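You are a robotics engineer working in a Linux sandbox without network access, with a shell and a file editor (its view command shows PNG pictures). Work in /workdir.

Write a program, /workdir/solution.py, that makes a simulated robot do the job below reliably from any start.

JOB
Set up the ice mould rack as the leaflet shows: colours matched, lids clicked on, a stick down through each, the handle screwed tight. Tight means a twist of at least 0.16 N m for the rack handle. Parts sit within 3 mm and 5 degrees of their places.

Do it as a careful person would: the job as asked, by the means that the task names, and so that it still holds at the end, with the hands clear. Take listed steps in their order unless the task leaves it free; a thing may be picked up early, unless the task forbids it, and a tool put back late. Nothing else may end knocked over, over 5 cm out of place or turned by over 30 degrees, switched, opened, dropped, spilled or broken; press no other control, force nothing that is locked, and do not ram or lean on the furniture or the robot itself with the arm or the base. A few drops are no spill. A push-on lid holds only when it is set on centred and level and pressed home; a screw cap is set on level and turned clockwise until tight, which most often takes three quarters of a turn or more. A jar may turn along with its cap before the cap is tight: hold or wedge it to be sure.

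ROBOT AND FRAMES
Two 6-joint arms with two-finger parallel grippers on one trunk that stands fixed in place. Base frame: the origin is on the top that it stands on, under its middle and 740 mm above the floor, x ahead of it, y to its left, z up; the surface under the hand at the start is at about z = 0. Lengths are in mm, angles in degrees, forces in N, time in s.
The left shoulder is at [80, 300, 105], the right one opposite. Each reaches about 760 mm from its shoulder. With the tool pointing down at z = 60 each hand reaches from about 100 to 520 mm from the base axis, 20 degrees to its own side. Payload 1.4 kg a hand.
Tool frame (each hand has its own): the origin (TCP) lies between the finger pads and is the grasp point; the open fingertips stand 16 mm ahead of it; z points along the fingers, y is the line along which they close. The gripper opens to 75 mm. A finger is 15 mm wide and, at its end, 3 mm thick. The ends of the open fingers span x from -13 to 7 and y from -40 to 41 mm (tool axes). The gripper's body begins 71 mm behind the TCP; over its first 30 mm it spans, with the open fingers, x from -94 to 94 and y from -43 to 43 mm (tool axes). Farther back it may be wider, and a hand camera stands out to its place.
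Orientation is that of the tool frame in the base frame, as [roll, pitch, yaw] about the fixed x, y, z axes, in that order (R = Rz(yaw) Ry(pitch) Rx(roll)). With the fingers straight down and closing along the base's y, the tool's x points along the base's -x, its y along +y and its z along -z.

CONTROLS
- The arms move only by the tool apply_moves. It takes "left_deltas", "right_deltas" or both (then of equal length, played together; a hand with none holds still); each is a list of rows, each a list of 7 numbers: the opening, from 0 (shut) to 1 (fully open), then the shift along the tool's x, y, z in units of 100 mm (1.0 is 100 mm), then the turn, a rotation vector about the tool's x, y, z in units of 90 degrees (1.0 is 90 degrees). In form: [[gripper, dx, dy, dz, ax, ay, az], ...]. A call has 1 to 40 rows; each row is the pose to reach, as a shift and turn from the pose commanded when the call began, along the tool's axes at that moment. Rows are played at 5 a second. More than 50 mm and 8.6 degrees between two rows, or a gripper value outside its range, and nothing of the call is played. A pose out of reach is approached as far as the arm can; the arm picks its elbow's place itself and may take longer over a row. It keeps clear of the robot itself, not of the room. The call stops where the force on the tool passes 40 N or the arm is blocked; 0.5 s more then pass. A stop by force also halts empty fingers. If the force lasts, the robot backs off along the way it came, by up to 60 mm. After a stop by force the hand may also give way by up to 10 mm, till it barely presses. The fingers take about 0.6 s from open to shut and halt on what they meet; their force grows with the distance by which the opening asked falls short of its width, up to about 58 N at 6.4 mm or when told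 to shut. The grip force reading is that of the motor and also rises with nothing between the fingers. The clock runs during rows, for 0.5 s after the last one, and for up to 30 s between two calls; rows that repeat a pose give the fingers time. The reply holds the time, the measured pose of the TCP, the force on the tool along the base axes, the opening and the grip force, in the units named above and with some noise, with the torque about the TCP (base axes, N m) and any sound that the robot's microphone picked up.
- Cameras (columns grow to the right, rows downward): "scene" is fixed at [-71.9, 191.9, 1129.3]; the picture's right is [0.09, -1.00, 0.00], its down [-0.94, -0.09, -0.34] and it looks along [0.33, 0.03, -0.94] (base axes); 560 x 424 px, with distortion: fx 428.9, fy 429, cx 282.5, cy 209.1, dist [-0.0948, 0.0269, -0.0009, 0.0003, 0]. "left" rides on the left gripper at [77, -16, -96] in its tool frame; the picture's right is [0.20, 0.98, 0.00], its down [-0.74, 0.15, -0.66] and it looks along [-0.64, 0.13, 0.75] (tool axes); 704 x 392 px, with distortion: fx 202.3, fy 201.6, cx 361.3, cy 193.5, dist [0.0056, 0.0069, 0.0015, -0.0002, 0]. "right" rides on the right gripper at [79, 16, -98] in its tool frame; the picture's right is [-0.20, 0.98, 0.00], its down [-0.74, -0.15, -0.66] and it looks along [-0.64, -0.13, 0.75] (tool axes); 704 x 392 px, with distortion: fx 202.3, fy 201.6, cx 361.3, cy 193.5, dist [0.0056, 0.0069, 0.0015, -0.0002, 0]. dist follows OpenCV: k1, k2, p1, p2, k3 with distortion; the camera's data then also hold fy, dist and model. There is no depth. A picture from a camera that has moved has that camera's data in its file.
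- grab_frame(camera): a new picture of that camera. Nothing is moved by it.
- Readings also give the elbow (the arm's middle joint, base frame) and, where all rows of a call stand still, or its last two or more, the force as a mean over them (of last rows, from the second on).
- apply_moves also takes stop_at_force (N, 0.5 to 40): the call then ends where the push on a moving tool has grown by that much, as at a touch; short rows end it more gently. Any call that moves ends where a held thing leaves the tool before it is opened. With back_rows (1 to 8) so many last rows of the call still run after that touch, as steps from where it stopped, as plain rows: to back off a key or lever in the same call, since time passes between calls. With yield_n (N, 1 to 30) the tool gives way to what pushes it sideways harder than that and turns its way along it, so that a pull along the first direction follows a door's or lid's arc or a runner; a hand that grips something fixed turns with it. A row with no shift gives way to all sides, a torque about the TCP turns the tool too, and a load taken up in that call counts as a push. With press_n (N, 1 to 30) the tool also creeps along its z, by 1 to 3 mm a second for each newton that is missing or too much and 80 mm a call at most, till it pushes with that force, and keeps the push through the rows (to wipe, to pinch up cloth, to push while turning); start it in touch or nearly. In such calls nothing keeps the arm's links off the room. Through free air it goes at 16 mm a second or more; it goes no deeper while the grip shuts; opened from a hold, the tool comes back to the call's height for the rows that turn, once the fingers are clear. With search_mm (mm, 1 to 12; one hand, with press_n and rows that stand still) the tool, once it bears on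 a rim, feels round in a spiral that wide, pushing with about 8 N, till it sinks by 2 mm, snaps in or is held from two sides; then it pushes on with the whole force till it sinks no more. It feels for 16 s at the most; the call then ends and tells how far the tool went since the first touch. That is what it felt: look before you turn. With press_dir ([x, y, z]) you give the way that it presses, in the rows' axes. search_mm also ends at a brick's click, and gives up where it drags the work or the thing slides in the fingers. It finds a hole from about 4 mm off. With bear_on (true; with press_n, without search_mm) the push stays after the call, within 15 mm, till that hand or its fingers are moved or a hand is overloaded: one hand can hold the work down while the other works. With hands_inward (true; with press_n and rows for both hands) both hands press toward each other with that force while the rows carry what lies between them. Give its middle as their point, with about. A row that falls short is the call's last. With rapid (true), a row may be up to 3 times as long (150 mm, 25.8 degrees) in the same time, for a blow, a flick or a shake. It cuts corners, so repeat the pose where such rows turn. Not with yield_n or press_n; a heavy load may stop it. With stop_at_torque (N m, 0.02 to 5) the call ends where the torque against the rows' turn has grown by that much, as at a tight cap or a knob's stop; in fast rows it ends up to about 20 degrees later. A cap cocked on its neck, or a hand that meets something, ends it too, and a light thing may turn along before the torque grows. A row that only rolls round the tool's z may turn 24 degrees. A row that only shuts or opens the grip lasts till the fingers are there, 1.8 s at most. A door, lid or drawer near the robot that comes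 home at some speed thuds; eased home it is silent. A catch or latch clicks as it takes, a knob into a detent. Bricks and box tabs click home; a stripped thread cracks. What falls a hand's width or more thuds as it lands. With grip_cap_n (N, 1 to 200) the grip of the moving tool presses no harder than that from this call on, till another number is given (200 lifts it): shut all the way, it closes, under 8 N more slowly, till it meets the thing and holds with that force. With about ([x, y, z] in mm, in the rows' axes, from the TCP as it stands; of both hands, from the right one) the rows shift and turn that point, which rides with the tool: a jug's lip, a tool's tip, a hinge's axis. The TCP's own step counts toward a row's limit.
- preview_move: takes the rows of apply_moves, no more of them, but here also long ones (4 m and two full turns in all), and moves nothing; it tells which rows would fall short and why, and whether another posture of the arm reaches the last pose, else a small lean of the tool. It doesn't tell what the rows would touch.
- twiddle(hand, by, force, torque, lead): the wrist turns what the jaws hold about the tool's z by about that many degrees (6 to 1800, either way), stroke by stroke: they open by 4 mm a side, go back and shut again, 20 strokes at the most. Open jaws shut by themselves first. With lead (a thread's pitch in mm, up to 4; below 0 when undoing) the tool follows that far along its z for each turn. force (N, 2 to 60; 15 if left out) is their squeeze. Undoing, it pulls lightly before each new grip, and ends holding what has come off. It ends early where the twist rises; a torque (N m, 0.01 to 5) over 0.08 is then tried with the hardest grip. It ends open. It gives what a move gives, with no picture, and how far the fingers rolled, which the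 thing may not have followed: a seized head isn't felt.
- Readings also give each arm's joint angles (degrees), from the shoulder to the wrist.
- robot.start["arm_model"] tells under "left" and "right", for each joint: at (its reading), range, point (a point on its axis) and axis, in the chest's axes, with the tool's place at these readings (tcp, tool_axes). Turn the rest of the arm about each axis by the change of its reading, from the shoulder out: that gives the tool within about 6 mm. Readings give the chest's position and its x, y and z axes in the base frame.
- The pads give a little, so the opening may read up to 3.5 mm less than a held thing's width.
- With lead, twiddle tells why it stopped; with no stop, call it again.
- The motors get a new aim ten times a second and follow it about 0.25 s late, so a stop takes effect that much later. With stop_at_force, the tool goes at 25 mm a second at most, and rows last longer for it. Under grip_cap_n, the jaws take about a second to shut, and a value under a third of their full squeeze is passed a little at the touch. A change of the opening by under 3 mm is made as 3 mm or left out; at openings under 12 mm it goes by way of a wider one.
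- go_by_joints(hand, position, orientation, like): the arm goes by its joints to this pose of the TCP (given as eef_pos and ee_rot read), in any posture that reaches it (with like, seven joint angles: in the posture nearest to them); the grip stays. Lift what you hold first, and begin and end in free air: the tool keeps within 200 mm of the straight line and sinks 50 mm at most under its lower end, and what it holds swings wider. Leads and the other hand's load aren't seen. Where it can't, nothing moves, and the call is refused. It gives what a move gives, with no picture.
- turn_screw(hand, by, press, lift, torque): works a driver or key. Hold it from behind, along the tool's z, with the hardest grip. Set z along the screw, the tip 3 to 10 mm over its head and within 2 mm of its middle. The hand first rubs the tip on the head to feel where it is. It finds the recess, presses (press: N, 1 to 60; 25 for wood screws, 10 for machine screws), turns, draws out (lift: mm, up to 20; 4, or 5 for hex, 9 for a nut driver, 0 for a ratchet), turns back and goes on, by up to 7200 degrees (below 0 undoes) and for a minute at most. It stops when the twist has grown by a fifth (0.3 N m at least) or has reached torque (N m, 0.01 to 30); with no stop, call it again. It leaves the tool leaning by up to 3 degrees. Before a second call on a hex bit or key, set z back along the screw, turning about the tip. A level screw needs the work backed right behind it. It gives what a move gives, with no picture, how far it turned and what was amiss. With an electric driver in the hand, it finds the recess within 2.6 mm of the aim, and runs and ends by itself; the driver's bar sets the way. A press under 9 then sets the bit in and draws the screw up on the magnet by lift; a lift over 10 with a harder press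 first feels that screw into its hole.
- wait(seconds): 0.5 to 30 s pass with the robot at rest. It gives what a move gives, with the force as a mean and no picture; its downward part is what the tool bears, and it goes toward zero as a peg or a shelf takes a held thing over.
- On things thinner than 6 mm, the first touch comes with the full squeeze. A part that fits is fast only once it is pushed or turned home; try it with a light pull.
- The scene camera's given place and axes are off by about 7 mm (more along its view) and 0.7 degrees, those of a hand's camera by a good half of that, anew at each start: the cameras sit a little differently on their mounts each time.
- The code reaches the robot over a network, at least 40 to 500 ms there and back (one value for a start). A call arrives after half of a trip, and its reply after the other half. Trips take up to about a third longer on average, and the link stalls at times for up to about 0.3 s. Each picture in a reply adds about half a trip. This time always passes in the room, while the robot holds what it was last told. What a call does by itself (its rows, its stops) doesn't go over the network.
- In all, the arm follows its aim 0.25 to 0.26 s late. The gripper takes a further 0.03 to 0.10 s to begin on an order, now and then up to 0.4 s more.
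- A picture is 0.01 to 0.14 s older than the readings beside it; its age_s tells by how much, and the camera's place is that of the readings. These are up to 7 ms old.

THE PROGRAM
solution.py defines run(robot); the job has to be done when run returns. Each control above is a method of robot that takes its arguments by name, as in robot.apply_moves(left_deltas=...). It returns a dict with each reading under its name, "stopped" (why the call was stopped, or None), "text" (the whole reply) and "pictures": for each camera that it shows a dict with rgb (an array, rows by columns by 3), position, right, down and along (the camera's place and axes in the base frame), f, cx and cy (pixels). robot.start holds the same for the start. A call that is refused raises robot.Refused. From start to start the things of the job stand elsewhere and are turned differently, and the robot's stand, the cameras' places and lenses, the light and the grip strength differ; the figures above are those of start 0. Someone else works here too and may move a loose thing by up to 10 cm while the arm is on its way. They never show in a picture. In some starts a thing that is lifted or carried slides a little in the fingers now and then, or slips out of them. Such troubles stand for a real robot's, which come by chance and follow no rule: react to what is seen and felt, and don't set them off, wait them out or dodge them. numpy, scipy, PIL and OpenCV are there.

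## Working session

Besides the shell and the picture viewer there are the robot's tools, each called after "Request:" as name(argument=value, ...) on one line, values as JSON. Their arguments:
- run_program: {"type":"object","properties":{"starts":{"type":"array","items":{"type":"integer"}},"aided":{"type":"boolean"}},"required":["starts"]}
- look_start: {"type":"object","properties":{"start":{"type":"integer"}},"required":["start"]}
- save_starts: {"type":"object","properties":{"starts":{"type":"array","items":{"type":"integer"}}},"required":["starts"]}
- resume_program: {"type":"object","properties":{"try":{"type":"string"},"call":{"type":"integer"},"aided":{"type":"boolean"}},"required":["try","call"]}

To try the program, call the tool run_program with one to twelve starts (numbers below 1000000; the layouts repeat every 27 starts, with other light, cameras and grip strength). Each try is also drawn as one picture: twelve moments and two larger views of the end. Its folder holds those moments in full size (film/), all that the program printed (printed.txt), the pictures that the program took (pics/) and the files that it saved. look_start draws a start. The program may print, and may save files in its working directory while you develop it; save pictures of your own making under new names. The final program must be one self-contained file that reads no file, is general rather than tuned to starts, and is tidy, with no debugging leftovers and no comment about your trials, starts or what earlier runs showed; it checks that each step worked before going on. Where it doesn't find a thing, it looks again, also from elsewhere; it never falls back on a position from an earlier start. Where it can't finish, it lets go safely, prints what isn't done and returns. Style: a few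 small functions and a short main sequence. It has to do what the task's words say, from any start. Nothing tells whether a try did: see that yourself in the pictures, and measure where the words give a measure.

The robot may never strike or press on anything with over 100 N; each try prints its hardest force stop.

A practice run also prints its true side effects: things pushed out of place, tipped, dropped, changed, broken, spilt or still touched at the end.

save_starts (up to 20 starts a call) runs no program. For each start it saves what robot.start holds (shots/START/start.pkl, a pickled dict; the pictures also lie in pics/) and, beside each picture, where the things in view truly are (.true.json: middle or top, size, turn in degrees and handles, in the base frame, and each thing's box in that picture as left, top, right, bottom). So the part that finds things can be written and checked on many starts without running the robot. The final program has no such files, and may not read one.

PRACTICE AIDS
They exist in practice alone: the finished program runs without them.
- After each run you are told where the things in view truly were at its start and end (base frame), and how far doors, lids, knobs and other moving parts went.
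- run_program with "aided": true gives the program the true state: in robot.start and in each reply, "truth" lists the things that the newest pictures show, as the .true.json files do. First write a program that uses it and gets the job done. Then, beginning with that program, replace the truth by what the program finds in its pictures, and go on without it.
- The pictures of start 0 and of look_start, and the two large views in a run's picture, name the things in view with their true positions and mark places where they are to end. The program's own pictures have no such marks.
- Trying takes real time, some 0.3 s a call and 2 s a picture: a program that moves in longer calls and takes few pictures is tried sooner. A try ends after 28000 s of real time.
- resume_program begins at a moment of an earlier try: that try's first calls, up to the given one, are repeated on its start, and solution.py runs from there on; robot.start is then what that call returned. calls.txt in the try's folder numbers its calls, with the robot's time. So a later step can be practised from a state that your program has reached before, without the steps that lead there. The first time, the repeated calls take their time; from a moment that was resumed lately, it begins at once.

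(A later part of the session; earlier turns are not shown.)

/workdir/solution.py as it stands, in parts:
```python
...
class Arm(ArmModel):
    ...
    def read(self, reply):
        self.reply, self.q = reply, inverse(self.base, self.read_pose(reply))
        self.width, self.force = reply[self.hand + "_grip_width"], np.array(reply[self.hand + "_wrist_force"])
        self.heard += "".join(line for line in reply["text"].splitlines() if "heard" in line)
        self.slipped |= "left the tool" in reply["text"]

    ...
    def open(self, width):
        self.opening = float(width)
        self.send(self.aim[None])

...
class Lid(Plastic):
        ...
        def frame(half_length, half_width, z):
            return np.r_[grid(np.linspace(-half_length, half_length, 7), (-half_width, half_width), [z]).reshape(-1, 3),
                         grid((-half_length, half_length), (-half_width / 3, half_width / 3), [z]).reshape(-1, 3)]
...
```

```bash
cd /workdir/dev; python3 release.py /tmp/tidy.py; python3 lint.py /tmp/tidy.py; wc /tmp/tidy.py; cat src/a_geo.py src/b_view.py
```

```text
2402 lines; longest 162
unused put_mould 2070 scene
unused put_stick 2122 scene
unused put_handle 2178 scene
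unused colouring 867 view
unused orient 871 view
unused goes_home 874 grip
unused goes_home 874 width
unused goes_home 989 grip
unused rests 992 azimuth
unused rests 1037 spot
unused rests 1037 azimuth
unused search 1086 places
unused search 1086 view
unused goes_home 1107 width
never used: ['__str__', 'run']
undefined: set()
longest 162 functions 255 longest fn [(35, 'route'), (34, 'advance'), (32, 'pick'), (32, 'deliver'), (26, 'tighten'), (26, 'draw_aside'), (26, 'choose'), (25, 'search_holder')]
  2401  16259 122809 /tmp/tidy.py
import re
from contextlib import contextmanager, suppress
from copy import copy

import cv2
import numpy as np
from scipy import ndimage
from scipy.optimize import linear_sum_assignment
from scipy.sparse.csgraph import dijkstra

X, Y, Z = np.eye(3)
DOWN = np.diag([-1.0, 1.0, -1.0])
DICE = np.random.default_rng(0)


def unit(v):
    v = np.asarray(v, float)
    return v / (np.linalg.norm(v, axis=-1, keepdims=True) + 1e-12)


def spin(axis, degrees):
    """Rotation (or a stack of them) about a unit axis."""
    a = np.radians(np.asarray(degrees, float))[..., None, None]
    k = np.cross(np.eye(3), axis)
    return np.eye(3) + np.sin(a) * k + (1 - np.cos(a)) * (k @ k)


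def rot(degrees):
    """Rotation from a rotation vector in degrees."""
    return cv2.Rodrigues(np.radians(np.asarray(degrees, float)))[0]


def rotvec(R):
    return np.degrees(cv2.Rodrigues(np.ascontiguousarray(R[:3, :3]))[0].ravel())


def pose(R=np.eye(3), p=(0, 0, 0)):
    R, p = np.asarray(R, float), np.asarray(p, float)
    T = np.zeros(np.broadcast_shapes(R.shape[:-2], p.shape[:-1]) + (4, 4))
    T[..., :3, :3], T[..., :3, 3], T[..., 3, 3] = R, p, 1
    return T


def shift(*p):
    return pose(p=p if len(p) == 3 else p[0])


def up(mm):
    return shift(0, 0, mm)


def level_pose(x, y, yaw, z=0.0):
    return pose(spin(Z, yaw), (x, y, z))


def tilt_of(place):
    return np.degrees(np.arccos(np.clip(place[2, 2], -1, 1)))


def inv(T):
    return np.linalg.inv(T)


def apply(T, points):
    return np.asarray(points, float) @ np.swapaxes(T[..., :3, :3], -1, -2) + (T[:3, 3] if T.ndim == 2 else T[..., None, :3, 3])


def nudged(T, x):
    """T shifted by x[:3] and turned by x[3:], both in its own axes."""
    return T @ pose(rot(x[3:]), x[:3])


def gap(A, B):
    """The step from A to B in A's axes, as nudged takes it."""
    D = inv(A) @ B
    return np.r_[D[:3, 3], rotvec(D)]


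def heading(v):
    return np.degrees(np.arctan2(v[..., 1], v[..., 0]))


def wrap(degrees, period=360):
    return (degrees + period / 2) % period - period / 2


def ramp(value, low, high):
    return np.clip((value - low) / (high - low), 0, 1)


def grid(*ranges):
    return np.stack(np.meshgrid(*ranges, indexing="ij"), -1).astype(float)


def circle(radius, z=0.0, n=48):
    a = np.arange(n) * 2 * np.pi / n
    return np.c_[radius * np.cos(a), radius * np.sin(a), np.full(n, float(z))]


def drum(radius, low, high):
    return np.r_[circle(radius, low, 64), circle(radius, high, 64)]


# The arm: shoulder offset, upper arm, forearm, wrist link, and the TCP seen from the wrist.
SHOULDER, UPPER, FOREARM, WRIST, REACH = 20.0, 264.0, np.array([245.0, 0, 60]), 74.0, np.array([44.0, 0, 166.3])
LIMITS = np.array([[-145, 145], [-88, 118], [30, 175], [-88, 88], [-88, 88], [-118, 118]], float)


def chain(base, q):
    """For joint angles q (any leading shape): the places of shoulder, elbow and the two wrist joints, and the tool's pose."""
    q = np.moveaxis(np.asarray(q, float), -1, 0)
    yaw, fore = spin(Z, q[0]), q[1] + q[2] - 90
    last = yaw @ spin(Y, fore + q[3])
    links = [yaw @ (SHOULDER * X), yaw @ spin(Y, q[1]) @ (UPPER * Z), yaw @ spin(Y, fore) @ FOREARM, last @ (WRIST * X)]
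    joints = base + np.cumsum(links, 0)
    R = last @ spin(Z, q[4]) @ spin(X, q[5]) @ spin(Y, 90)
    return joints, pose(R, joints[-1] + R @ REACH)


def forward(base, q):
    return chain(base, q)[1]


def inverse(base, T):
    """Joint angles for tool poses T. Where the arm is too short, it is stretched beyond the elbow's limit."""
    wrist = T[..., :3, 3] - T[..., :3, :3] @ REACH - base
    yaw = heading(wrist)
    R = spin(Z, -yaw) @ T[..., :3, :3]
    pitch = np.degrees(np.arctan2(-R[..., 2, 2], R[..., 0, 2]))
    side = np.degrees(np.arcsin(np.clip(R[..., 1, 2], -1, 1)))
    rest = spin(Z, -side) @ spin(Y, -pitch) @ R
    r = np.hypot(wrist[..., 0], wrist[..., 1]) - SHOULDER - WRIST * np.cos(np.radians(pitch))
    z = wrist[..., 2] + WRIST * np.sin(np.radians(pitch))
    d, fore = np.hypot(r, z), np.linalg.norm(FOREARM)
    upper = np.degrees(np.arctan2(r, z) - np.arccos(np.clip((d * d + UPPER ** 2 - fore ** 2) / (2 * d * UPPER), -1, 1)))
    elbow = np.degrees(np.arccos(np.clip((d * d - UPPER ** 2 - fore ** 2) / (2 * UPPER * fore), -1, 1)) + np.arctan2(FOREARM[2], FOREARM[0]))
    roll = np.degrees(np.arctan2(rest[..., 2, 1], rest[..., 1, 1]))
    return np.stack([yaw, upper, elbow, wrap(pitch - upper - elbow + 90), side, roll], -1)


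def slack(q):
    """Degrees left to the nearest joint limit; negative when out of reach."""
    return np.minimum(q - LIMITS[:, 0], LIMITS[:, 1] - q).min(-1)


def leaning(azimuth, tilt, roll=0.0, side=0.0):
    """Tool axes: fingers down, leaning by tilt toward the azimuth and by side across it, then rolled."""
    return spin(Z, azimuth) @ spin(Y, -np.asarray(tilt)) @ spin(X, side) @ spin(Z, roll) @ DOWN


def sag(q):
    """How far the arm's weight bends shoulder and elbow beyond what they read, as against their usual bend."""
    upper, fore = np.sin(np.radians(q[..., 1:2])), np.cos(np.radians(q[..., 1:2] + q[..., 2:3] - 104))
    return (0.57 * upper + 1.51 * fore - 1.39) * np.eye(6)[1] + (0.73 * fore - 0.58) * np.eye(6)[2]


class ArmModel:
    """Where an arm's tool and camera truly are for given joint readings."""

    SPREAD = np.array([0.45, 0.45, 0.4, 2.5, 1.5, 2, 1, 1, 1.2, 2, 2, 4.5, 0.3, 0.3, 0.3])
    DROOP = 2.8  # how far the tool hangs below its reading at the start

    def __init__(self, base, start, mount):
        self.base, self.given_mount = np.asarray(base, float), mount
        self.first = inverse(self.base, start)
        self.errors = np.zeros(15)  # of the six joints, the tool's first place, the camera's place and its turn

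    def foot(self, errors):
        return errors[6:9] + forward(self.base, self.first)[:3, 3] - self.DROOP * Z - forward(0, self.first + sag(self.first) + errors[:6])[:3, 3]

    def links_at(self, q, errors=None):
        errors = self.errors if errors is None else errors
        return chain(self.foot(errors), q + sag(q) + errors[:6])

    def tool_at(self, q, errors=None):
        return self.links_at(q, errors)[1]

    def joints_for(self, T):
        q = inverse(self.foot(self.errors), T) - self.errors[:6]
        return q - sag(q - sag(q))

    def mount(self, errors=None):
        return nudged(self.given_mount, (self.errors if errors is None else errors)[9:])


def box(low, high):
    return grid(*zip(low, high)).reshape(-1, 3)


def hand_pieces(width):
    """The hand as convex pieces, each given by its corners in the tool's axes."""
    tip = np.array([[x, y, z] for z, xs, ys in ((16, (-7, 5), (0, 3)), (-7, (-28, 7), (0, 8)), (-55, (-58, 8), (2, 26)), (-68, (-58, 8), (2, 26)))
                    for x in xs for y in ys], float)
    heel = box((-92, 2, -70), (-50, 28, -54))
    fingers = [(piece + width / 2 * Y) * [1, side, 1] for side in (1, -1) for piece in (tip, heel)]
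    return fingers + [box((-95, -48, -95), (3, 48, -62)), box((-76, -32, -160), (-12, 32, -95))]


# ---------------------------------------------------------------- pictures

PURPLE, ORANGE, GREEN, STEEL, PALE = range(5)
COLOURS = ("purple ", "orange ", "green ", "", "")


def balanced(rgb, casts):
    """A picture with its grain smoothed and the camera's colour cast taken out, which is told by the greys in its pictures so far."""
    rgb = cv2.GaussianBlur(np.float32(rgb), (0, 0), 0.65)
    some = rgb[::3, ::3].reshape(-1, 3)
    greys = some[(some.min(1) > 0.68 * some.max(1)) & (some.max(1) < 245) & (some.max(1) > 40)]
    casts.append(np.median(greys / greys.mean(1, keepdims=True), 0) if len(greys) > 200 else np.ones(3))
    cast = np.median(casts, 0)
    return np.uint8(np.clip(rgb / (1 + (cast - 1) * ramp(rgb.max(-1, keepdims=True), 250, 210)) + 0.5, 0, 255))


def brightness(rgb):
    return rgb.mean(-1)


def chroma(rgb):
    return np.ptp(rgb, axis=-1)


def greyness(rgb):
    return ramp(chroma(rgb) / (rgb.max(-1) + 15), 0.32, 0.15)


def warmth(rgb):
    return (rgb[..., 0] - rgb[..., 2]) / np.interp(rgb[..., 1], [0, 30, 70, 130, 255], [25, 45, 70, 90, 90])


def yellowness(rgb):
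    """About 0.5 for the table's wood, and 0.7 for that of the boards and sticks."""
    return (rgb[..., 1] - rgb[..., 2]) / np.maximum(rgb[..., 0] - rgb[..., 2], 1)


def hue(rgb, colour):
    """How near the hue is to purple, orange or green, from 0 to 1, however pale it is."""
    r, g, b = np.moveaxis(rgb, -1, 0)
    floor = 3 + 0.04 * g
    if colour == PURPLE:
        return ramp(b - g, floor, 2.5 * floor) * ramp(r - g, -0.1 * floor, floor) * ramp((b - g) / (abs(r - g) + 4), 0.45, 0.7)
    if colour == ORANGE:
        return ramp(r - b, 2 * floor, 4 * floor) * ramp(r - g, -floor, 0) * ramp(g - b, 0, floor)
    return ramp(g - b, floor, 3 * floor) * ramp(g - r, 0.1 * floor, floor)


def camera_pose(picture):
    u, _, v = np.linalg.svd(np.c_[picture["right"], picture["down"], picture["along"]])
    return pose(u @ v, picture["position"])


class View:
    """A hand camera's picture, with the joint angles and the opening that were read for it."""

    TABLE = grid(range(20, 500, 8), range(-300, 500, 8), [0])

    def __init__(self, picture, arm):
        self.arm, self.q, self.width = arm, arm.q.copy(), arm.width
        self.focal, self.centre = np.array([picture["f"], picture["fy"]]), np.array([picture["cx"], picture["cy"]])
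        self.dist = np.array(picture["dist"], float)
        self.pixels = cv2.cvtColor(balanced(picture["rgb"], arm.casts), cv2.COLOR_RGB2RGBA)
        self.place()
        table = warmth(self.at(self.TABLE))
        arm.wood = np.r_[arm.wood, table[table > 0.45]][-20000:]
        self.wood = np.median(arm.wood)

    def place(self):
        """Works out where the camera was, and blanks the pixels that the robot's own hand covers."""
        self.tool = self.arm.tool_at(self.q)
        self.camera = self.tool @ self.arm.mount()
        self.eye = self.camera[:3, 3]
        mask = np.full(self.pixels.shape[:2], 255, np.uint8)
        for corners in hand_pieces(self.width):
            uv = self.project(apply(self.tool, corners))
            cv2.fillConvexPoly(mask, cv2.convexHull(np.int32(uv[np.isfinite(uv[:, 0])])), 0)
        self.pixels[..., 3] = cv2.erode(mask, np.ones((5, 5)))

    def project(self, points):
        p = (np.asarray(points, float) - self.eye) @ self.camera[:3, :3]
        depth = np.where(p[..., 2] > 0.3 * np.linalg.norm(p, axis=-1), p[..., 2], np.nan)
        x, y, (k1, k2, p1, p2, k3) = p[..., 0] / depth, p[..., 1] / depth, self.dist
        r = x * x + y * y
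        grow = 1 + r * (k1 + r * (k2 + r * k3))
        bent = [x * grow + 2 * p1 * x * y + p2 * (r + 2 * x * x), y * grow + p1 * (r + 2 * y * y) + 2 * p2 * x * y]
        return np.stack(bent, -1) * self.focal + self.centre

    def on_level(self, uv, z):
        """Where the ray through a pixel meets the height z."""
        flat = cv2.undistortPoints(((uv - self.centre) / self.focal).reshape(1, 1, 2), np.eye(3), self.dist)
        ray = self.camera[:3, :3] @ np.r_[flat[0, 0], 1]
        return self.eye + ray * (z - self.eye[2]) / min(ray[2], -1e-3)

    def scale(self, point):
        """Pixels per millimetre at a point."""
        return self.focal[0] / max((point - self.eye) @ self.camera[:3, 2], 20)

    def colours(self, uv=None):
        """The colours at pixel places of any shape, or all of them; NaN outside the picture and on the hand."""
        found = self.pixels
        if uv is not None:
            flat = np.clip(np.nan_to_num(uv, nan=-9), -9, 9999).reshape(-1, 2).astype(np.float32)
            found = cv2.remap(found, np.resize(flat, (len(flat) // 512 + 1, 512, 2)), None, cv2.INTER_LINEAR)
            found = found.reshape(-1, 4)[:len(flat)].reshape(*uv.shape[:-1], 4)
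        return np.where(found[..., 3:] > 250, np.float32(found[..., :3]), np.float32("nan"))

    def at(self, points):
        return self.colours(self.project(points))

    def woodiness(self, rgb):
        yellow = yellowness(rgb)
        return ramp(yellow, 0.3, 0.4) * ramp(yellow, 1.2, 1) * ramp(warmth(rgb) / self.wood, 1.55, 1.3) * ramp(greyness(rgb), 1, 0.45)

    def tint(self, rgb, colour):
        """How well colours fit a part, from 0 to 1; orange has to stand out from the wood of the table."""
        if colour == PURPLE:
            r, g, b = np.moveaxis(rgb, -1, 0)
            return ramp((b - g + 0.2 * (r - g)) / (g + 15), 0.06, 0.2) * ramp((r - g) / (g + 15), 0.03, 0.15)
        if colour == ORANGE:
            return hue(rgb, ORANGE) * ramp(warmth(rgb) / self.wood, 1.25, 1.55)
        if colour == PALE:
            return self.woodiness(rgb) * ramp(yellowness(rgb), 0.55, 0.62)
        return hue(rgb, GREEN) if colour == GREEN else greyness(rgb)


def edge_marks(view, points, uv, normal, reach, feature=None, sign=None, half=None):
    """Looks across an outline, reach pixels to each side, for a step. Gives marks (point, pixel found, normal) and the steps' heights.

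    With a sign, only steps count where the feature falls (1) or rises (-1) along the normal.
    With half, it looks for a strip that is twice so many pixels wide."""
    steps = np.arange(-reach - 1, reach + 1.01, 0.5)

    def falls(uv):
        profile = view.colours(uv[:, None] + normal[:, None] * steps[:, None])
        profile = feature(profile) if feature else profile
        fall = profile[:, :-2] - profile[:, 2:]
        return np.linalg.norm(fall, axis=-1) if sign is None else np.maximum(fall * sign, 0)
    fall = falls(uv) if half is None else np.sqrt(falls(uv - normal * half) * falls(uv + normal * half))
    seen, fall, steps = np.isfinite(fall).all(1), np.nan_to_num(fall), steps[1:-1]
    best = (fall * (1 - 0.4 * (steps / (reach + 1)) ** 2)).argmax(1)
    height = fall[np.arange(len(best)), best]
    weight = np.maximum(fall - 0.4 * height[:, None], 0) * (abs(steps - steps[best, None]) <= 1.5)
    offset = (weight * steps).sum(1) / (weight.sum(1) + 1e-9)
    return np.c_[points, uv + normal * offset[:, None], normal], np.where(seen, height, np.nan)


def stands_out(strip, half):
    """From -1 to 1: whether a line's colours are rather shades of those at its start than those to its sides, which follow them in the strip.

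    What is only twice half pixels wide is blurred with its sides."""
    middle, flank = strip[0], strip[1:].mean(0)
    share = np.linspace(min(0.3 + half / 4, 1), 1, 3)[:, None, None, None]
    shades = np.linspace(0.8, 1.15, 8)[:, None, None] * np.median(middle[:20], 0)
    owned = ((middle - share * shades - (1 - share) * flank) ** 2).sum(-1).min((0, 1))
    plain = 1 / (1 / (((middle - flank) ** 2).sum(-1) + 1) + 1 / 1500)
    return (plain - owned) / (150 + plain + owned)


def outline(view, place, corners, count=48):
    """Points along the outline of a convex shape: in its own axes, as pixels, and the outward normals there."""
    uv = view.project(apply(place, corners))
    if not np.isfinite(uv).all():
        return np.zeros((0, 3)), np.zeros((0, 2)), np.zeros((0, 2))
    hull = cv2.convexHull(uv.astype(np.float32), returnPoints=False)[:, 0]
    ahead = np.roll(hull, -1)
    lengths = np.linalg.norm(uv[ahead] - uv[hull], axis=1)
    at = (np.arange(count) + 0.5) * lengths.sum() / count
    side = np.searchsorted(lengths.cumsum(), at)
    back = ((lengths.cumsum()[side] - at) / lengths[side])[:, None]
    points = corners[hull[side]] * back + corners[ahead[side]] * (1 - back)
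    return points, view.project(apply(place, points)), unit(uv[ahead[side]] - uv[hull[side]])[:, ::-1] * [1, -1]


def line(view, place, points, direction):
    """Like an outline, for points on straight lines that run in this direction."""
    uv = view.project(apply(place, points))
    return points, uv, unit(view.project(apply(place, points + direction)) - uv)[:, ::-1] * [1, -1]


def misses(view, marks, place):
    """How many pixels each mark lies off the thing's outline."""
    return ((view.project(apply(place, marks[:, :3])) - marks[:, 3:5]) * marks[:, 5:7]).sum(1)


def solve(residuals, spread, scale=1.0, start=None, rounds=4):
    """Robust least squares for small corrections whose likely size is known."""
    spread = np.asarray(spread, float)
    x = np.zeros(len(spread)) if start is None else np.array(start, float)
    for _ in range(rounds):
        miss = residuals(x)
        slope = np.nan_to_num([(residuals(x + step) - miss) / 1e-4 for step in 1e-4 * np.diag(spread)]) / scale
        miss, move = np.nan_to_num(miss) / scale, np.zeros(len(x))
        for _ in range(4):
            weighted = slope / (1 + (miss + move @ slope) ** 2)
            move = -np.linalg.solve(weighted @ slope.T + np.eye(len(x)), weighted @ miss + x / spread)
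        x = x + move * spread
    return x
```

```bash
cd /workdir/dev; cat src/c_room.py src/e_plan.py src/k_scene.py src/l_survey.py
```

```text
# ---------------------------------------------------------------- what stands in the way

# A solid is a box with rounded upright edges, given in the axes of the thing that it belongs to:
# half its length, half its width, the rounding's radius at its foot and at its top, its foot and its top.
MAST = [(shift(0, 0, 0), solid) for solid in ((0, 0, 52, 52, 0, 60), (0, 0, 30, 30, 60, 260), (0, 0, 55, 55, 260, 900))]
BOARD = 8.0  # the thickness of the boards on the table


def beads(*knots, count):
    """Balls (x, y, z, radius) evenly along each stretch between these."""
    return np.vstack([np.linspace(a, b, count, endpoint=False) for a, b in zip(knots, knots[1:])] + [knots[-1:]])


FINGER = np.vstack([beads((tip, 1.5, 14.5, 1.5), (waist, 4, -7, 4), (root, 14, -55, 13), count=4)
                    for tip, waist, root in ((3.5, 3, -4), (0.5, -6, -18), (-2.5, -15, -32), (-5.5, -24, -46))]
                   + [beads((-62, 15, -64, 15), (-80, 15, -64, 15), count=1)])
BODY = np.vstack([beads((-79, y, -79, 21), (-13, y, -79, 21), count=3) for y in (-32, -11, 11, 32)]
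                 + [beads((-44, 0, -110, 36), (-44, 0, -180, 38), count=3), [(-84, 0, -112, 28)]])
CAMERA = beads((86, 17, -106, 32), (60, 14, -130, 20), (-5, 0, -135, 20), count=2)


# The hand as the robot sees it when it stops it short of the arm's own base and upper arm: three balls on a finger, and the rest.
GUARD = np.array([(1, 2, 5, 27), (-4, 15, -60, 33), (-43, 1, -58, 46),
                  (91, -16, -110, 29), (83, -30, -110, 28), (-27, 2, -79, 61), (-49, -1, -173, 53), (38, -9, -114, 24)], float)


def moved_balls(T, balls):
    centres = apply(T, balls[:, :3])
    return np.concatenate([centres, np.broadcast_to(balls[:, 3:], centres.shape[:-1] + (1,))], -1)


def link_solid(start, end, radius):
    along = unit(end - start)
    across = unit(np.cross(along, (0.3, 0.5, 0.8)))
    return pose(np.c_[across, np.cross(along, across), along], start), (0, 0, radius, radius, -0.7 * radius, np.linalg.norm(end - start) + 0.7 * radius)


class Obstacles:
    """Solids, each with its pose, and the clutter on the table, to measure distances from."""

    FAR = 30.0

    def __init__(self, solids, clutter=None):
        self.places, self.sizes = (np.array(column, float) for column in zip(*solids))
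        self.middles = self.places[:, :3, 3] + self.places[:, :3, 2] * self.sizes[:, 4:].mean(1, keepdims=True)
        halves = np.c_[self.sizes[:, :2] + self.sizes[:, 2:4].max(1, keepdims=True), np.diff(self.sizes[:, 4:]) / 2]
        self.bounds = (abs(self.places[:, :3, :3]) @ halves[..., None])[..., 0]
        self.clutter = clutter

    def distance(self, points, within):
        """How far each point is from the nearest solid, where that is within so far."""
        flat = points.reshape(-1, 3)
        least = np.full(len(flat), float(within))
        near = (self.middles + self.bounds > flat.min(0, initial=9999) - within) & (self.middles - self.bounds < flat.max(0, initial=-9999) + within)
        for n in np.flatnonzero(near.all(1)):
            half_x, half_y, low_radius, top_radius, low, top = self.sizes[n]
            x, y, z = self.places[n, :3, :3].T @ (flat - self.places[n, :3, 3]).T
            x, y, beyond = np.maximum(abs(x) - half_x, 0), np.maximum(abs(y) - half_y, 0), np.maximum(low - z, z - top)
            aside = np.sqrt(x * x + y * y) - low_radius - (top_radius - low_radius) * ramp(z, low, top)
            least = np.minimum(least, np.where((aside > 0) & (beyond > 0), np.sqrt(aside ** 2 + beyond ** 2), np.maximum(aside, beyond)))
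        return least.reshape(points.shape[:-1])

    def apart(self, balls):
        """For each row of balls, the least distance to a solid or the clutter, up to FAR."""
        least = self.distance(balls[..., :3], self.FAR + 45)
        if self.clutter is not None:
            least = np.minimum(least, self.clutter.distance(balls[..., :3]))
        return np.minimum(least - balls[..., 3], self.FAR).min(-1)

    def clearance(self, balls):
        """The same with the table, on which the hand's thick parts also keep clear of a board."""
        heights, radii = balls[..., 2], balls[..., 3]
        return np.minimum(self.apart(balls), (heights - np.minimum(2 * radii - 3, BOARD) - radii).min(-1))

    def hide(self, points, eye):
        """Which of the points a solid hides from the eye, or nearly."""
        depths = np.r_[5:60:4, 60:170:7]
        rays = points[:, None] + unit(eye - points)[:, None] * depths[:, None]
        return (self.distance(rays, 4) < np.minimum(depths / 5, 3)).any(1)


# ---------------------------------------------------------------- choosing grips

class Grasp:
    """A way to hold a part: the tool's pose in the part's axes, which may be turned about the part's upright."""

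    def __init__(self, tool, turns, width, opening, squeeze, cost=0.0):
        self.turns, self.width, self.opening, self.squeeze, self.cost = turns, width, opening, squeeze, cost
        self.tools = pose(spin(Z, np.array(turns))) @ tool


def pinch(height, depth, lean, turn=0):
    """A tool pose that has this point of a part's upright so deep between the fingers, which lean about their closing line."""
    return pose(spin(Z, turn) @ spin(Y, lean) @ DOWN, height * Z) @ up(-depth)


def lean_of(grip):
    return np.degrees(np.arctan2(grip[0, 2], -grip[2, 2]))


ANY_WAY, EITHER_WAY = np.arange(0, 360, 11.25), (0, 180)
NO_GRASP = Grasp(np.eye(4), [0], 0, 0, 0, np.inf)
FINGERTIPS = [Grasp(pinch(0, 16, lean), ANY_WAY, 0, 0, 10, abs(lean) / 20) for lean in range(-60, 61, 10)]  # for pushing


def shunning(tools, failures):
    """The cost of trying tool poses that are like those that have failed."""
    unlike = np.linalg.norm((tools[:, None] - np.reshape(failures, (-1, 4, 4)))[..., :3, :] * (1, 1, 1, 0.02), axis=(2, 3))
    return np.where((unlike < 0.3).sum(1) < 2, 2 * (unlike < 0.6).sum(1), np.inf)


def accesses(arm, grasps, place, moves, obstacles, failures=(), leeway=0):
    """For each grasp of a part at this place: the cost of its best tool pose that can also make these shifts, and that pose."""
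    which = np.concatenate([[n] * len(grasp.tools) for n, grasp in enumerate(grasps)])
    tools = place @ np.concatenate([grasp.tools for grasp in grasps])
    q = arm.joints_for(pose(p=moves)[:, None] @ tools)
    spare, room = np.minimum(slack(q), q[..., 2] - (0 if leeway else 38)).min(0) + min(leeway, 1.5), np.full(len(tools), -1.0)
    for opening in {grasp.opening for grasp in grasps}:
        some = (spare > 2) & np.array([grasps[n].opening == opening for n in which])
        if some.any():
            room[some] = arm.room(q[:, some], obstacles, opening).min(0) + leeway
    q = q[0]
    cost = 4 * ramp(room, 12, 1.5) ** 2 + 2 * ramp(spare, 8, 2) + ramp(q[:, 2], 60, 30) + abs(q[:, 4:]).sum(1) / 200 + shunning(tools, failures)
    cost[room < 1.5] = np.inf
    best = [np.flatnonzero(which == n)[cost[which == n].argmin()] for n in range(len(grasps))]
    return cost[best] + [grasp.cost / 2 for grasp in grasps], tools[best]


def viewpoints(arm, point, R, obstacles, distance, part=None):
    """Free tool poses, the best first, that are turned about like R and have a point well in the camera's view, and a part there unhidden."""
    azimuth = heading(point - arm.base)
    roll = np.clip(wrap(heading(R[:, 1]) - azimuth - 90), -105, 105)
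    turns = np.array([spin(spin(Z, azimuth) @ Y, -lean) @ R for lean in (0, 10, 20)]
                     + [leaning(azimuth, tilt, one) for one in (roll, roll / 2, 0, 80, -80) for tilt in (0, 10, 20, 30, 40, 50)])
    tools = np.concatenate([pose(turns, point - turns @ (0.15 * ahead, 0, ahead)) for ahead in (distance, 0.75 * distance, 1.5 * distance)])
    q = arm.joints_for(tools)
    room = arm.room(q, obstacles, max(arm.opening, arm.width), arm.carried)
    cost = 8 * ramp(room, 16, 0) + 3 * ramp(tools[:, 2, 3], 100, 60) + 8 * (slack(q) < 3) + np.add.outer(range(3), np.arange(len(turns)) / 20).ravel()
    tools, cost = tools[cost < 8], cost[cost < 8]
    if part is not None:
        corners = apply(part.place, part.pieces[0][::5])
        cost += [6 * part.others.hide(corners, eye).mean() for eye in (tools @ arm.mount())[:, :3, 3]]
    return tools[np.argsort(cost)]


# ---------------------------------------------------------------- the scene

JOB = {Mould: 6, Lid: 6, Stick: 6, Handle: 1}
SURE = 0.55
TIGHT = 0.42  # the twist as read, in N m, that leaves the handle well over its 0.16 N m in spite of the joints' friction
UNSEEN = [(shift(0, 0, 0), (900, 1200, 0, 0, 0, 126)), (shift(600, 0, 0), (110, 1200, 0, 0, 0, 400))]


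class Scene:
    """What is known of the arms and of the things on the table."""

    def __init__(self, robot):
        self.arms = [Arm(robot, "left"), Arm(robot, "right")]
        self.workers = []  # the arms whose errors are known
        self.fixed, self.things = MAST + UNSEEN, []
        self.table = self.rack = self.holder = None
        self.doubted = []  # the places of the parts that have been looked for again
        self.sweeps = self.drawn = 0  # how often all the table has been looked over again; how far the rack has been drawn aside
        self.daring = 0  # how much less room than usual a grasp may have

    def other(self, arm):
        return self.arms[arm is self.arms[0]]

    def nearest_arm(self, point):
        return min(self.workers, key=lambda arm: np.linalg.norm(point - arm.base))

    def loose(self, kinds=tuple(JOB)):
        return [thing for thing in self.things if isinstance(thing, kinds) and thing.hole is None]

    def seated(self, kind=Thing):
        return {thing.hole: thing for thing in self.things if isinstance(thing, kind) and thing.hole is not None}

    def due(self):
        """The kind of part that the leaflet asks for next, or None."""
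        return next((kind for kind, count in JOB.items() if len(self.seated(kind)) < count), None)

    def free_holes(self, part):
        return [hole for hole in part.holes() if hole not in self.seated(type(part))]

    def when_due(self, part):
        """The scene with all in the rack that comes before this part."""
        later = copy(self)
        later.things = list(self.things)
        for kind in list(JOB)[:list(JOB).index(type(part))]:
            later.things += [self.rack.holding(kind, hole) for hole in range(6) if hole not in self.seated(kind)]
        return later

    def solids(self, *without):
        return self.fixed + [solid for thing in self.things if thing not in without for solid in thing.solids()]

    def obstacles(self, arm, *without):
        """What this arm has to keep clear of while the other one rests."""
        return Obstacles(self.solids(arm.held, *without) + self.other(arm).solids(), self.table)

    def park(self, arm):
        if abs(arm.q - arm.rest).max() > 3:
            arm.travel(arm.tool_at(arm.rest), self.obstacles(arm))

    def go(self, arm, T):
        self.park(self.other(arm))
        arm.travel(T, self.obstacles(arm))

    def look_at(self, arm, point, R, distance=85, part=None):
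        if part is not None:
            part.others = Obstacles(self.solids(part))
        for T in viewpoints(arm, point, R, self.obstacles(arm), distance, part)[:9:2]:
            with suppress(NoWay):
                self.go(arm, T)
                return arm.look()
        raise NoWay("there is no place to look from")

    def views_from(self, arm, tools):
        """Pictures from those of these tool poses that can be reached."""
        views = []
        for T in tools:
            with suppress(Trouble):
                self.go(arm, T)
                views.append(arm.look())
        return views

    def look_round(self, arm, point):
        """Pictures of a point's surroundings from high above, with the hand turned three ways."""
        if not arm.held:
            arm.shut(10)
        views = []
        for roll in (-80, 0, 80):
            with suppress(Trouble):
                views.append(self.look_at(arm, np.r_[point[:2], 40], leaning(heading(point - arm.base), 12, roll), 150))
        return views

    def contents(self, thing):
        """The parts that stand in the rack or in the holder."""
        if thing is self.holder:
            return [stick for stick in self.loose(Stick) if all(stick is not arm.held for arm in self.arms)]
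        return [part for part in self.things if part.hole is not None and thing is self.rack]

    def move(self, thing, place):
        for part in self.contents(thing):
            part.place = place @ inv(thing.place) @ part.place
        thing.place = place

    def examine(self, thing, views, *options):
        """Fits a thing, with what stands in it, to these pictures, and tells how well it matches them."""
        riders, fitted = [part for part in self.contents(thing) if isinstance(part, thing.shown_by)], copy(thing)
        for one in (thing, *riders):
            one.others = Obstacles(self.solids(one))
        fitted.others, fitted.riders = thing.others, [(part, inv(thing.place) @ part.place) for part in riders]
        fitted.refit(views, *options)
        self.move(thing, fitted.place)
        return fitted.likeness(views) or 0

    def update_parts(self, views, colours, near=None):
        """Replaces the loose parts of these colours by those that the pictures show, near one point or everywhere."""
        def within(point):
            return near is None or np.linalg.norm((point - near)[:2]) < 150
        former = [thing for thing in self.loose() if thing.colour in colours and within(thing.middle)]
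        self.things = [thing for thing in self.things if thing not in former]
        racked = Obstacles(self.rack.solids())
        found = find_parts(views, colours, self.solids(), lambda spot: within(spot) and racked.distance(spot, 9) > 0)
        for part in former:
            for other in found:
                if type(other) is type(part) and np.linalg.norm(part.middle - other.middle) < 15:
                    other.looks, other.failures = part.looks, part.failures
            missed = part.score > SURE and all(np.linalg.norm(part.middle - other.middle) > 38 for other in found)
            if missed and (near is None or np.linalg.norm(part.middle - near) > 38):
                part.score, part.checked = SURE, False
                found.append(part)
        self.things += found
        self.table.forget(Obstacles(MAST + [solid for thing in self.things if thing.score > SURE for solid in thing.solids()]))

    def update_holder(self, views):
        """Finds the holder, where it was or elsewhere, and the slots of the sticks that are left in it."""
        def fit(place, slots):
            self.holder.place = place
            for stick, slot in zip(sticks, slots):
                stick.place, stick.score, stick.checked = place @ shift(slot * X), 1.0, False
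            return self.examine(self.holder, nearest_views(views, self.holder.middle, 4))
        sticks = self.contents(self.holder)
        former = self.holder.place, [apply(inv(self.holder.place), stick.middle)[0] for stick in sticks]
        old, new = fit(*former), fit(*search_holder(views, len(sticks)))
        log('holder', old, former[0][:2, 3], new, self.holder.place[:2, 3], heading(self.holder.place[:3, 0]), [int(stick.middle[1]) for stick in sticks])
        if old > new + 0.15:
            fit(*former)


# ---------------------------------------------------------------- the first look round

def sweep(scene, arm, offset=0.0):
    """Pictures of all the table that this arm reaches."""
    arm.shut(10)
    azimuths = offset + (np.linspace(-75, 100, 6) if arm.hand == "left" else np.linspace(-40, 60, 4))
    return scene.views_from(arm, [arm.over(a, 230, 172, 5) for a in azimuths] + [arm.over(a, 300, 176, 9, 100) for a in azimuths[::-1]])


def poses_facing(arm, point, obstacles, count, seed):
    """Tool poses, as unlike as can be, from which the hand's camera sees a point well."""
    dice, n = np.random.default_rng(seed), 4000
    R = leaning(heading(point - arm.base) + dice.uniform(-25, 25, n), dice.uniform(0, 40, n), dice.uniform(-105, 105, n), dice.uniform(-25, 25, n))
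    distance = dice.uniform(190, 460, n)
    seen_at = arm.mount()[:3, 3] + distance[:, None] * unit(np.c_[dice.uniform(-0.4, -0.15, n), dice.uniform(-0.3, 0.3, n), np.ones(n)])
    tools = pose(R, point - (R @ seen_at[..., None])[..., 0])
    q = arm.joints_for(tools)
    good = np.flatnonzero(slack(q) > 4)[:700]
    good = good[arm.room(q[good], obstacles, arm.width) > 15]
    good = good[distance[good] < distance[good].min(initial=999) + 90]
    spread, chosen = q[good] / (15, 25, 25, 15, 15, 40), [0]
    for _ in range(min(count, len(good))):
        chosen.append(np.linalg.norm(spread[:, None] - spread[chosen], axis=-1).min(1).argmax())
    return [tools[n] for n in sorted(good[chosen[1:]], key=lambda n: q[n, 5])]


def fit_arm(arm, sightings, rack, rack_spread):
    """The arm's errors and the rack's pose for which all sightings show one level rack, and each one's miss in mm."""
    corners = box((-70, -100, Rack.centre), (70, 100, Rack.centre))[::2]
    seen = [apply(inv(view.camera) @ place, corners) for view, place in sightings]
    q = np.array([view.q for view, _ in sightings])

    def residuals(x):
        cameras = arm.tool_at(q, x[:-3]) @ arm.mount(x[:-3])
        return (apply(inv(cameras) @ rack @ level_pose(*x[-3:]), corners) - seen).ravel()
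    spread, x = np.r_[arm.SPREAD, rack_spread], np.r_[arm.errors, 0, 0, 0]
    for scale in (20, 4, 1):
        x = solve(residuals, spread, scale, x)
    return x[:-3], rack @ level_pose(*x[-3:]), np.linalg.norm(residuals(x).reshape(len(q), -1, 3), axis=-1).mean(1)


def adjust(arm, views, rack, known):
    """Sets the arm's errors from pictures of the empty rack, which is about here, and may be at a known pose. Gives its pose, or None."""
    for slop in (9, 2):
        sightings = [(view, place) for view in views if (place := sight_rack(view, rack, slop)) is not None]
        if len(sightings) < 5:
            return None
        errors, rack, off = fit_arm(arm, sightings, rack, [40, 40, 8])
        if np.sort(off)[-2] > 4:
            return None
        if known is not None and abs(gap(rack, known) / (14, 14, 1, 1, 1, 3)).max() < 1:
            errors, rack, _ = fit_arm(arm, sightings, known, [0.01] * 3)
        arm.errors = errors
        for view in views:
            view.place()
    return rack if sightings[-1][0] in views[-2:] else None


def calibrate(scene, arm, views, known):
    """Finds the arm's errors from pictures of the empty rack, which are added to the views. Gives the rack's pose, or None."""
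    for attempt in range(4):
        rack = max((search_rack(view, [0] * 6) for view in views[-8 if attempt else 0:]), key=lambda found: found[0])[1]
        rack = known if known is not None and not attempt else rack
        fresh = scene.views_from(arm, poses_facing(arm, apply(rack, Rack.centre * Z), scene.obstacles(arm), 8, attempt))
        views += fresh
        if (rack := adjust(arm, fresh, rack, known)) is not None:
            return rack
    return None


def survey(scene):
    """Calibrates the arms on the rack, and finds the things and the free room on the table."""
    for arm in scene.arms:
        arm.straight(shift(arm.tool[:3, 3] + (-10, 0, 45)) @ pose(leaning(arm.q[0], 12)))
    views, rack = [], None
    for arm in scene.arms:
        own = sweep(scene, arm)
        if (found := calibrate(scene, arm, own, rack)) is not None:
            views, rack = views + own, found
            scene.workers.append(arm)
    if rack is None:
        raise Trouble("the rack was not found")
    for view in views:
        view.place()
    scene.rack, scene.holder, scene.table = Rack(rack), Holder(search_holder(views, 6)[0], PALE), Table(views)
    scene.fixed = MAST + [scene.table.leaflet(views, rack)]
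    scene.things = [scene.rack, scene.holder] + [Stick(scene.holder.place @ shift(slot * X), PALE) for slot in Holder.slots]
    scene.update_parts(views, (PURPLE, ORANGE, GREEN, STEEL))
```

```bash
cd /workdir/dev; grep -nE "#|\"\"\"" src/f_things.py src/g_find.py src/h_table.py src/m_ways.py | grep -vE '^\S+ *"""[A-Z].*"""$' | cut -c1-210; echo; grep -nEi "start|trial|\brun\b|tries|debug|dbg|log\(" /tmp/tidy.py | grep -E '#|"""' | cut -c1-200; grep -n -A12 "def free_spots" src/m_ways.py; cat release.py
```

```text
src/f_things.py:3:# ---------------------------------------------------------------- the things of the job
src/f_things.py:5:KNOB = 105.0  # how far the middle of the handle's knob is from its foot
src/f_things.py:11:    centre, fewest = 0.0, 20  # the height of its middle; the fewest points of its edges that show it well
src/f_things.py:12:    oriented, home_grasps = False, None  # whether orient has been at work; the grasps that it goes home in, if they differ
src/f_things.py:13:    slip = [3, 0.7, 2, 1, 3, 1]  # how far it may be from where it is thought to be in the fingers, along and about the tool's axes
src/f_things.py:14:    patience = np.inf  # how often it may miss its place before it is set down for a new grip
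src/f_things.py:15:    doubts = ()  # after how many misses its length is felt
src/f_things.py:16:    tilts = [0]  # how it may lean as it is put in, if the arm cannot hold it upright there
src/f_things.py:17:    pieces = ()  # the corners of its convex pieces
src/f_things.py:18:    riders = ()  # the parts that help to show it, each with its pose in this thing's axes
src/f_things.py:22:        self.hole = None  # where in the rack it has been put
src/f_things.py:23:        self.others = None  # the obstacles that may hide it
src/f_things.py:24:        self.score, self.checked = 1.0, False  # how sure it is, and whether it has been seen from near by
src/f_things.py:25:        self.failures, self.looks = [], 0  # the tool poses that have not got it home; how often it has been looked for
src/f_things.py:26:        self.misses = 0  # how often it has not gone in since it was taken
src/g_find.py:3:# ---------------------------------------------------------------- finding things
src/m_ways.py:3:# ---------------------------------------------------------------- what to take next, and where to put it
src/m_ways.py:5:STOP = 5.0  # the cost of setting a part down on its way
src/m_ways.py:23:    leeway = 1.5 if arm.held else scene.daring  # a part that is in the hand has to go somewhere

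161:    DROOP = 2.8  # how far the tool hangs below its reading at the start
347:    """From -1 to 1: whether a line's colours are rather shades of those at its start than those to its sides, which follow them in the strip.
374:    """Like an outline, for points on straight lines that run in this direction."""
491:    """Joint angles from start (left out) to end, so close together that the tool moves by this much at most."""
1971:TRIES = np.array([(0, 0), (0, 0), (3, 0), (-3, 0), (0, 2.3), (0, -2.3), (0, 0), (6, 0), (-6, 0)])  # where to aim after so many misses, along the tool's x and y
75:def free_spots(scene, part, radius):
76-    """Bare spots within reach, but none at the boards' far ends, where one has the holder and the other a peg."""
77-    spots = scene.table.spots(Obstacles(scene.solids(part) + [solid for arm in scene.arms for solid in arm.solids()[3:5]]), radius)
78-    spots = [spot for spot in spots if not spot[2] or spot[0] < scene.holder.middle[0] - 52]
79-    return [spot for spot in spots if 190 < np.linalg.norm((spot - scene.nearest_arm(spot).base)[:2]) < 480]
80-
81-
82-def stops(scene, part):
83-    """Places on the table where a part can be set down for another grip, and the cost of getting it home from each."""
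84-    scene = scene.when_due(part)
85-    places = [place for spot in free_spots(scene, part, 42)[:16] for place in part.rests(spot, heading(spot - scene.nearest_arm(spot).base))]
86-    around = Obstacles(scene.solids(part), scene.table)
87-    places = [place for place in places if around.apart(moved_balls(place, part.balls)) > 10
"""builds the tidy program"""
import glob,re,ast,sys
src=''.join(open(f).read() for f in sorted(glob.glob('/workdir/dev/src/[a-w]_*.py')))
keep=[l for l in src.split('\n') if not (re.match(r'\s*(log|checkpoint)\(',l) or l.endswith('# dbg'))]
out='\n'.join(keep); tree=ast.parse(out)
for l in src.split('\n'):
    if re.match(r'\s*log\(',l) and re.search(r'examine|refit|arm\.(shut|open|look|send)',l): print('SIDE EFFECT?',l)
# unused locals and names
for fn in ast.walk(tree):
    if isinstance(fn,ast.FunctionDef):
        st={n.id for n in ast.walk(fn) if isinstance(n,ast.Name) and isinstance(n.ctx,ast.Store)}; ld={n.id for n in ast.walk(fn) if isinstance(n,ast.Name) and isinstance(n.ctx,ast.Load)}
        if st-ld-{'_'}: print('unused in',fn.name,st-ld-{'_'})
        if len(re.findall(r'\b'+fn.name+r'\b',out))<2 and fn.name not in('run','__str__'): print('unused function',fn.name)
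for w in ('log(','truth','Spy','dbg','pickle','open(\''): 
    for l in keep:
        if re.search(r'(?<![\w.])'+re.escape(w),l): print('LEFT',l)
open(sys.argv[1] if len(sys.argv)>1 else '/workdir/solution.py','w').write(out); print(len(keep),'lines; longest',max(map(len,keep)))
```

```bash
cd /workdir/dev; cat > /tmp/e.py <<'X'
p='/workdir/dev/src/a_geo.py'
s=open(p).read()
doc='''"""Sets up the ice mould rack: the moulds by colour, their lids, a stick through each lid, and the handle.

The arms are calibrated on the empty rack with their hand cameras. Then the parts are taken one by one, set down
for another grip where that is needed, put in the rack and checked there. The main sequence is run, at the end.
Lengths are in mm and angles in degrees; poses are 4 x 4 matrices in the base frame."""

'''
assert s.startswith('import re')
open(p,'w').write(doc+s)
X
python3 /tmp/e.py; rm -rf src_v19; cp -r src src_v19; python3 release.py; python3 lint.py /workdir/solution.py | tail -3; cp /workdir/solution.py /workdir/dev/tidy_v19.py; head -8 /workdir/solution.py; tail -32 /workdir/solution.py
```

```text
2408 lines; longest 162
never used: ['__str__', 'run']
undefined: set()
longest 162 functions 255 longest fn [(35, 'route'), (34, 'advance'), (32, 'pick'), (32, 'deliver'), (26, 'tighten'), (26, 'draw_aside'), (26, 'choose'), (25, 'search_holder')]
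"""Sets up the ice mould rack: the moulds by colour, their lids, a stick through each lid, and the handle.

The arms are calibrated on the empty rack with their hand cameras. Then the parts are taken one by one, set down
for another grip where that is needed, put in the rack and checked there. The main sequence is run, at the end.
Lengths are in mm and angles in degrees; poses are 4 x 4 matrices in the base frame."""

import re
from contextlib import contextmanager, suppress
            holding = [arm for arm in scene.workers if arm.held]
            deliver(scene, holding[0], None) if holding else advance(scene)
        except FAULTS:
            vain += 1
            with suppress(*FAULTS):
                recover(scene)
        vain += 1
        if done < (count := len(scene.things) - len(scene.loose(Thing))):
            done, vain, scene.sweeps = count, 0, 0


def retire(scene):
    """Leaves what a hand still holds on the table, takes the hands clear, and tells what is not done."""
    for arm in scene.workers:
        with suppress(*FAULTS):
            if arm.held:
                set_aside(scene, arm)
        with suppress(*FAULTS):
            scene.park(arm)
    missing = [f"{count - len(scene.seated(kind))} x {kind.__name__.lower()}" for kind, count in JOB.items() if len(scene.seated(kind)) < count]
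    missing += ["tightening the handle" for handle in scene.seated(Handle).values() if not handle.tight]
    print("Not done: " + ", ".join(missing) if missing else "The rack is set up.")


def run(robot):
    scene = Scene(robot)
    try:
        survey(scene)
        assemble(scene)
    except FAULTS as fault:
        print(f"Stopped: {fault}.")
    retire(scene)
```

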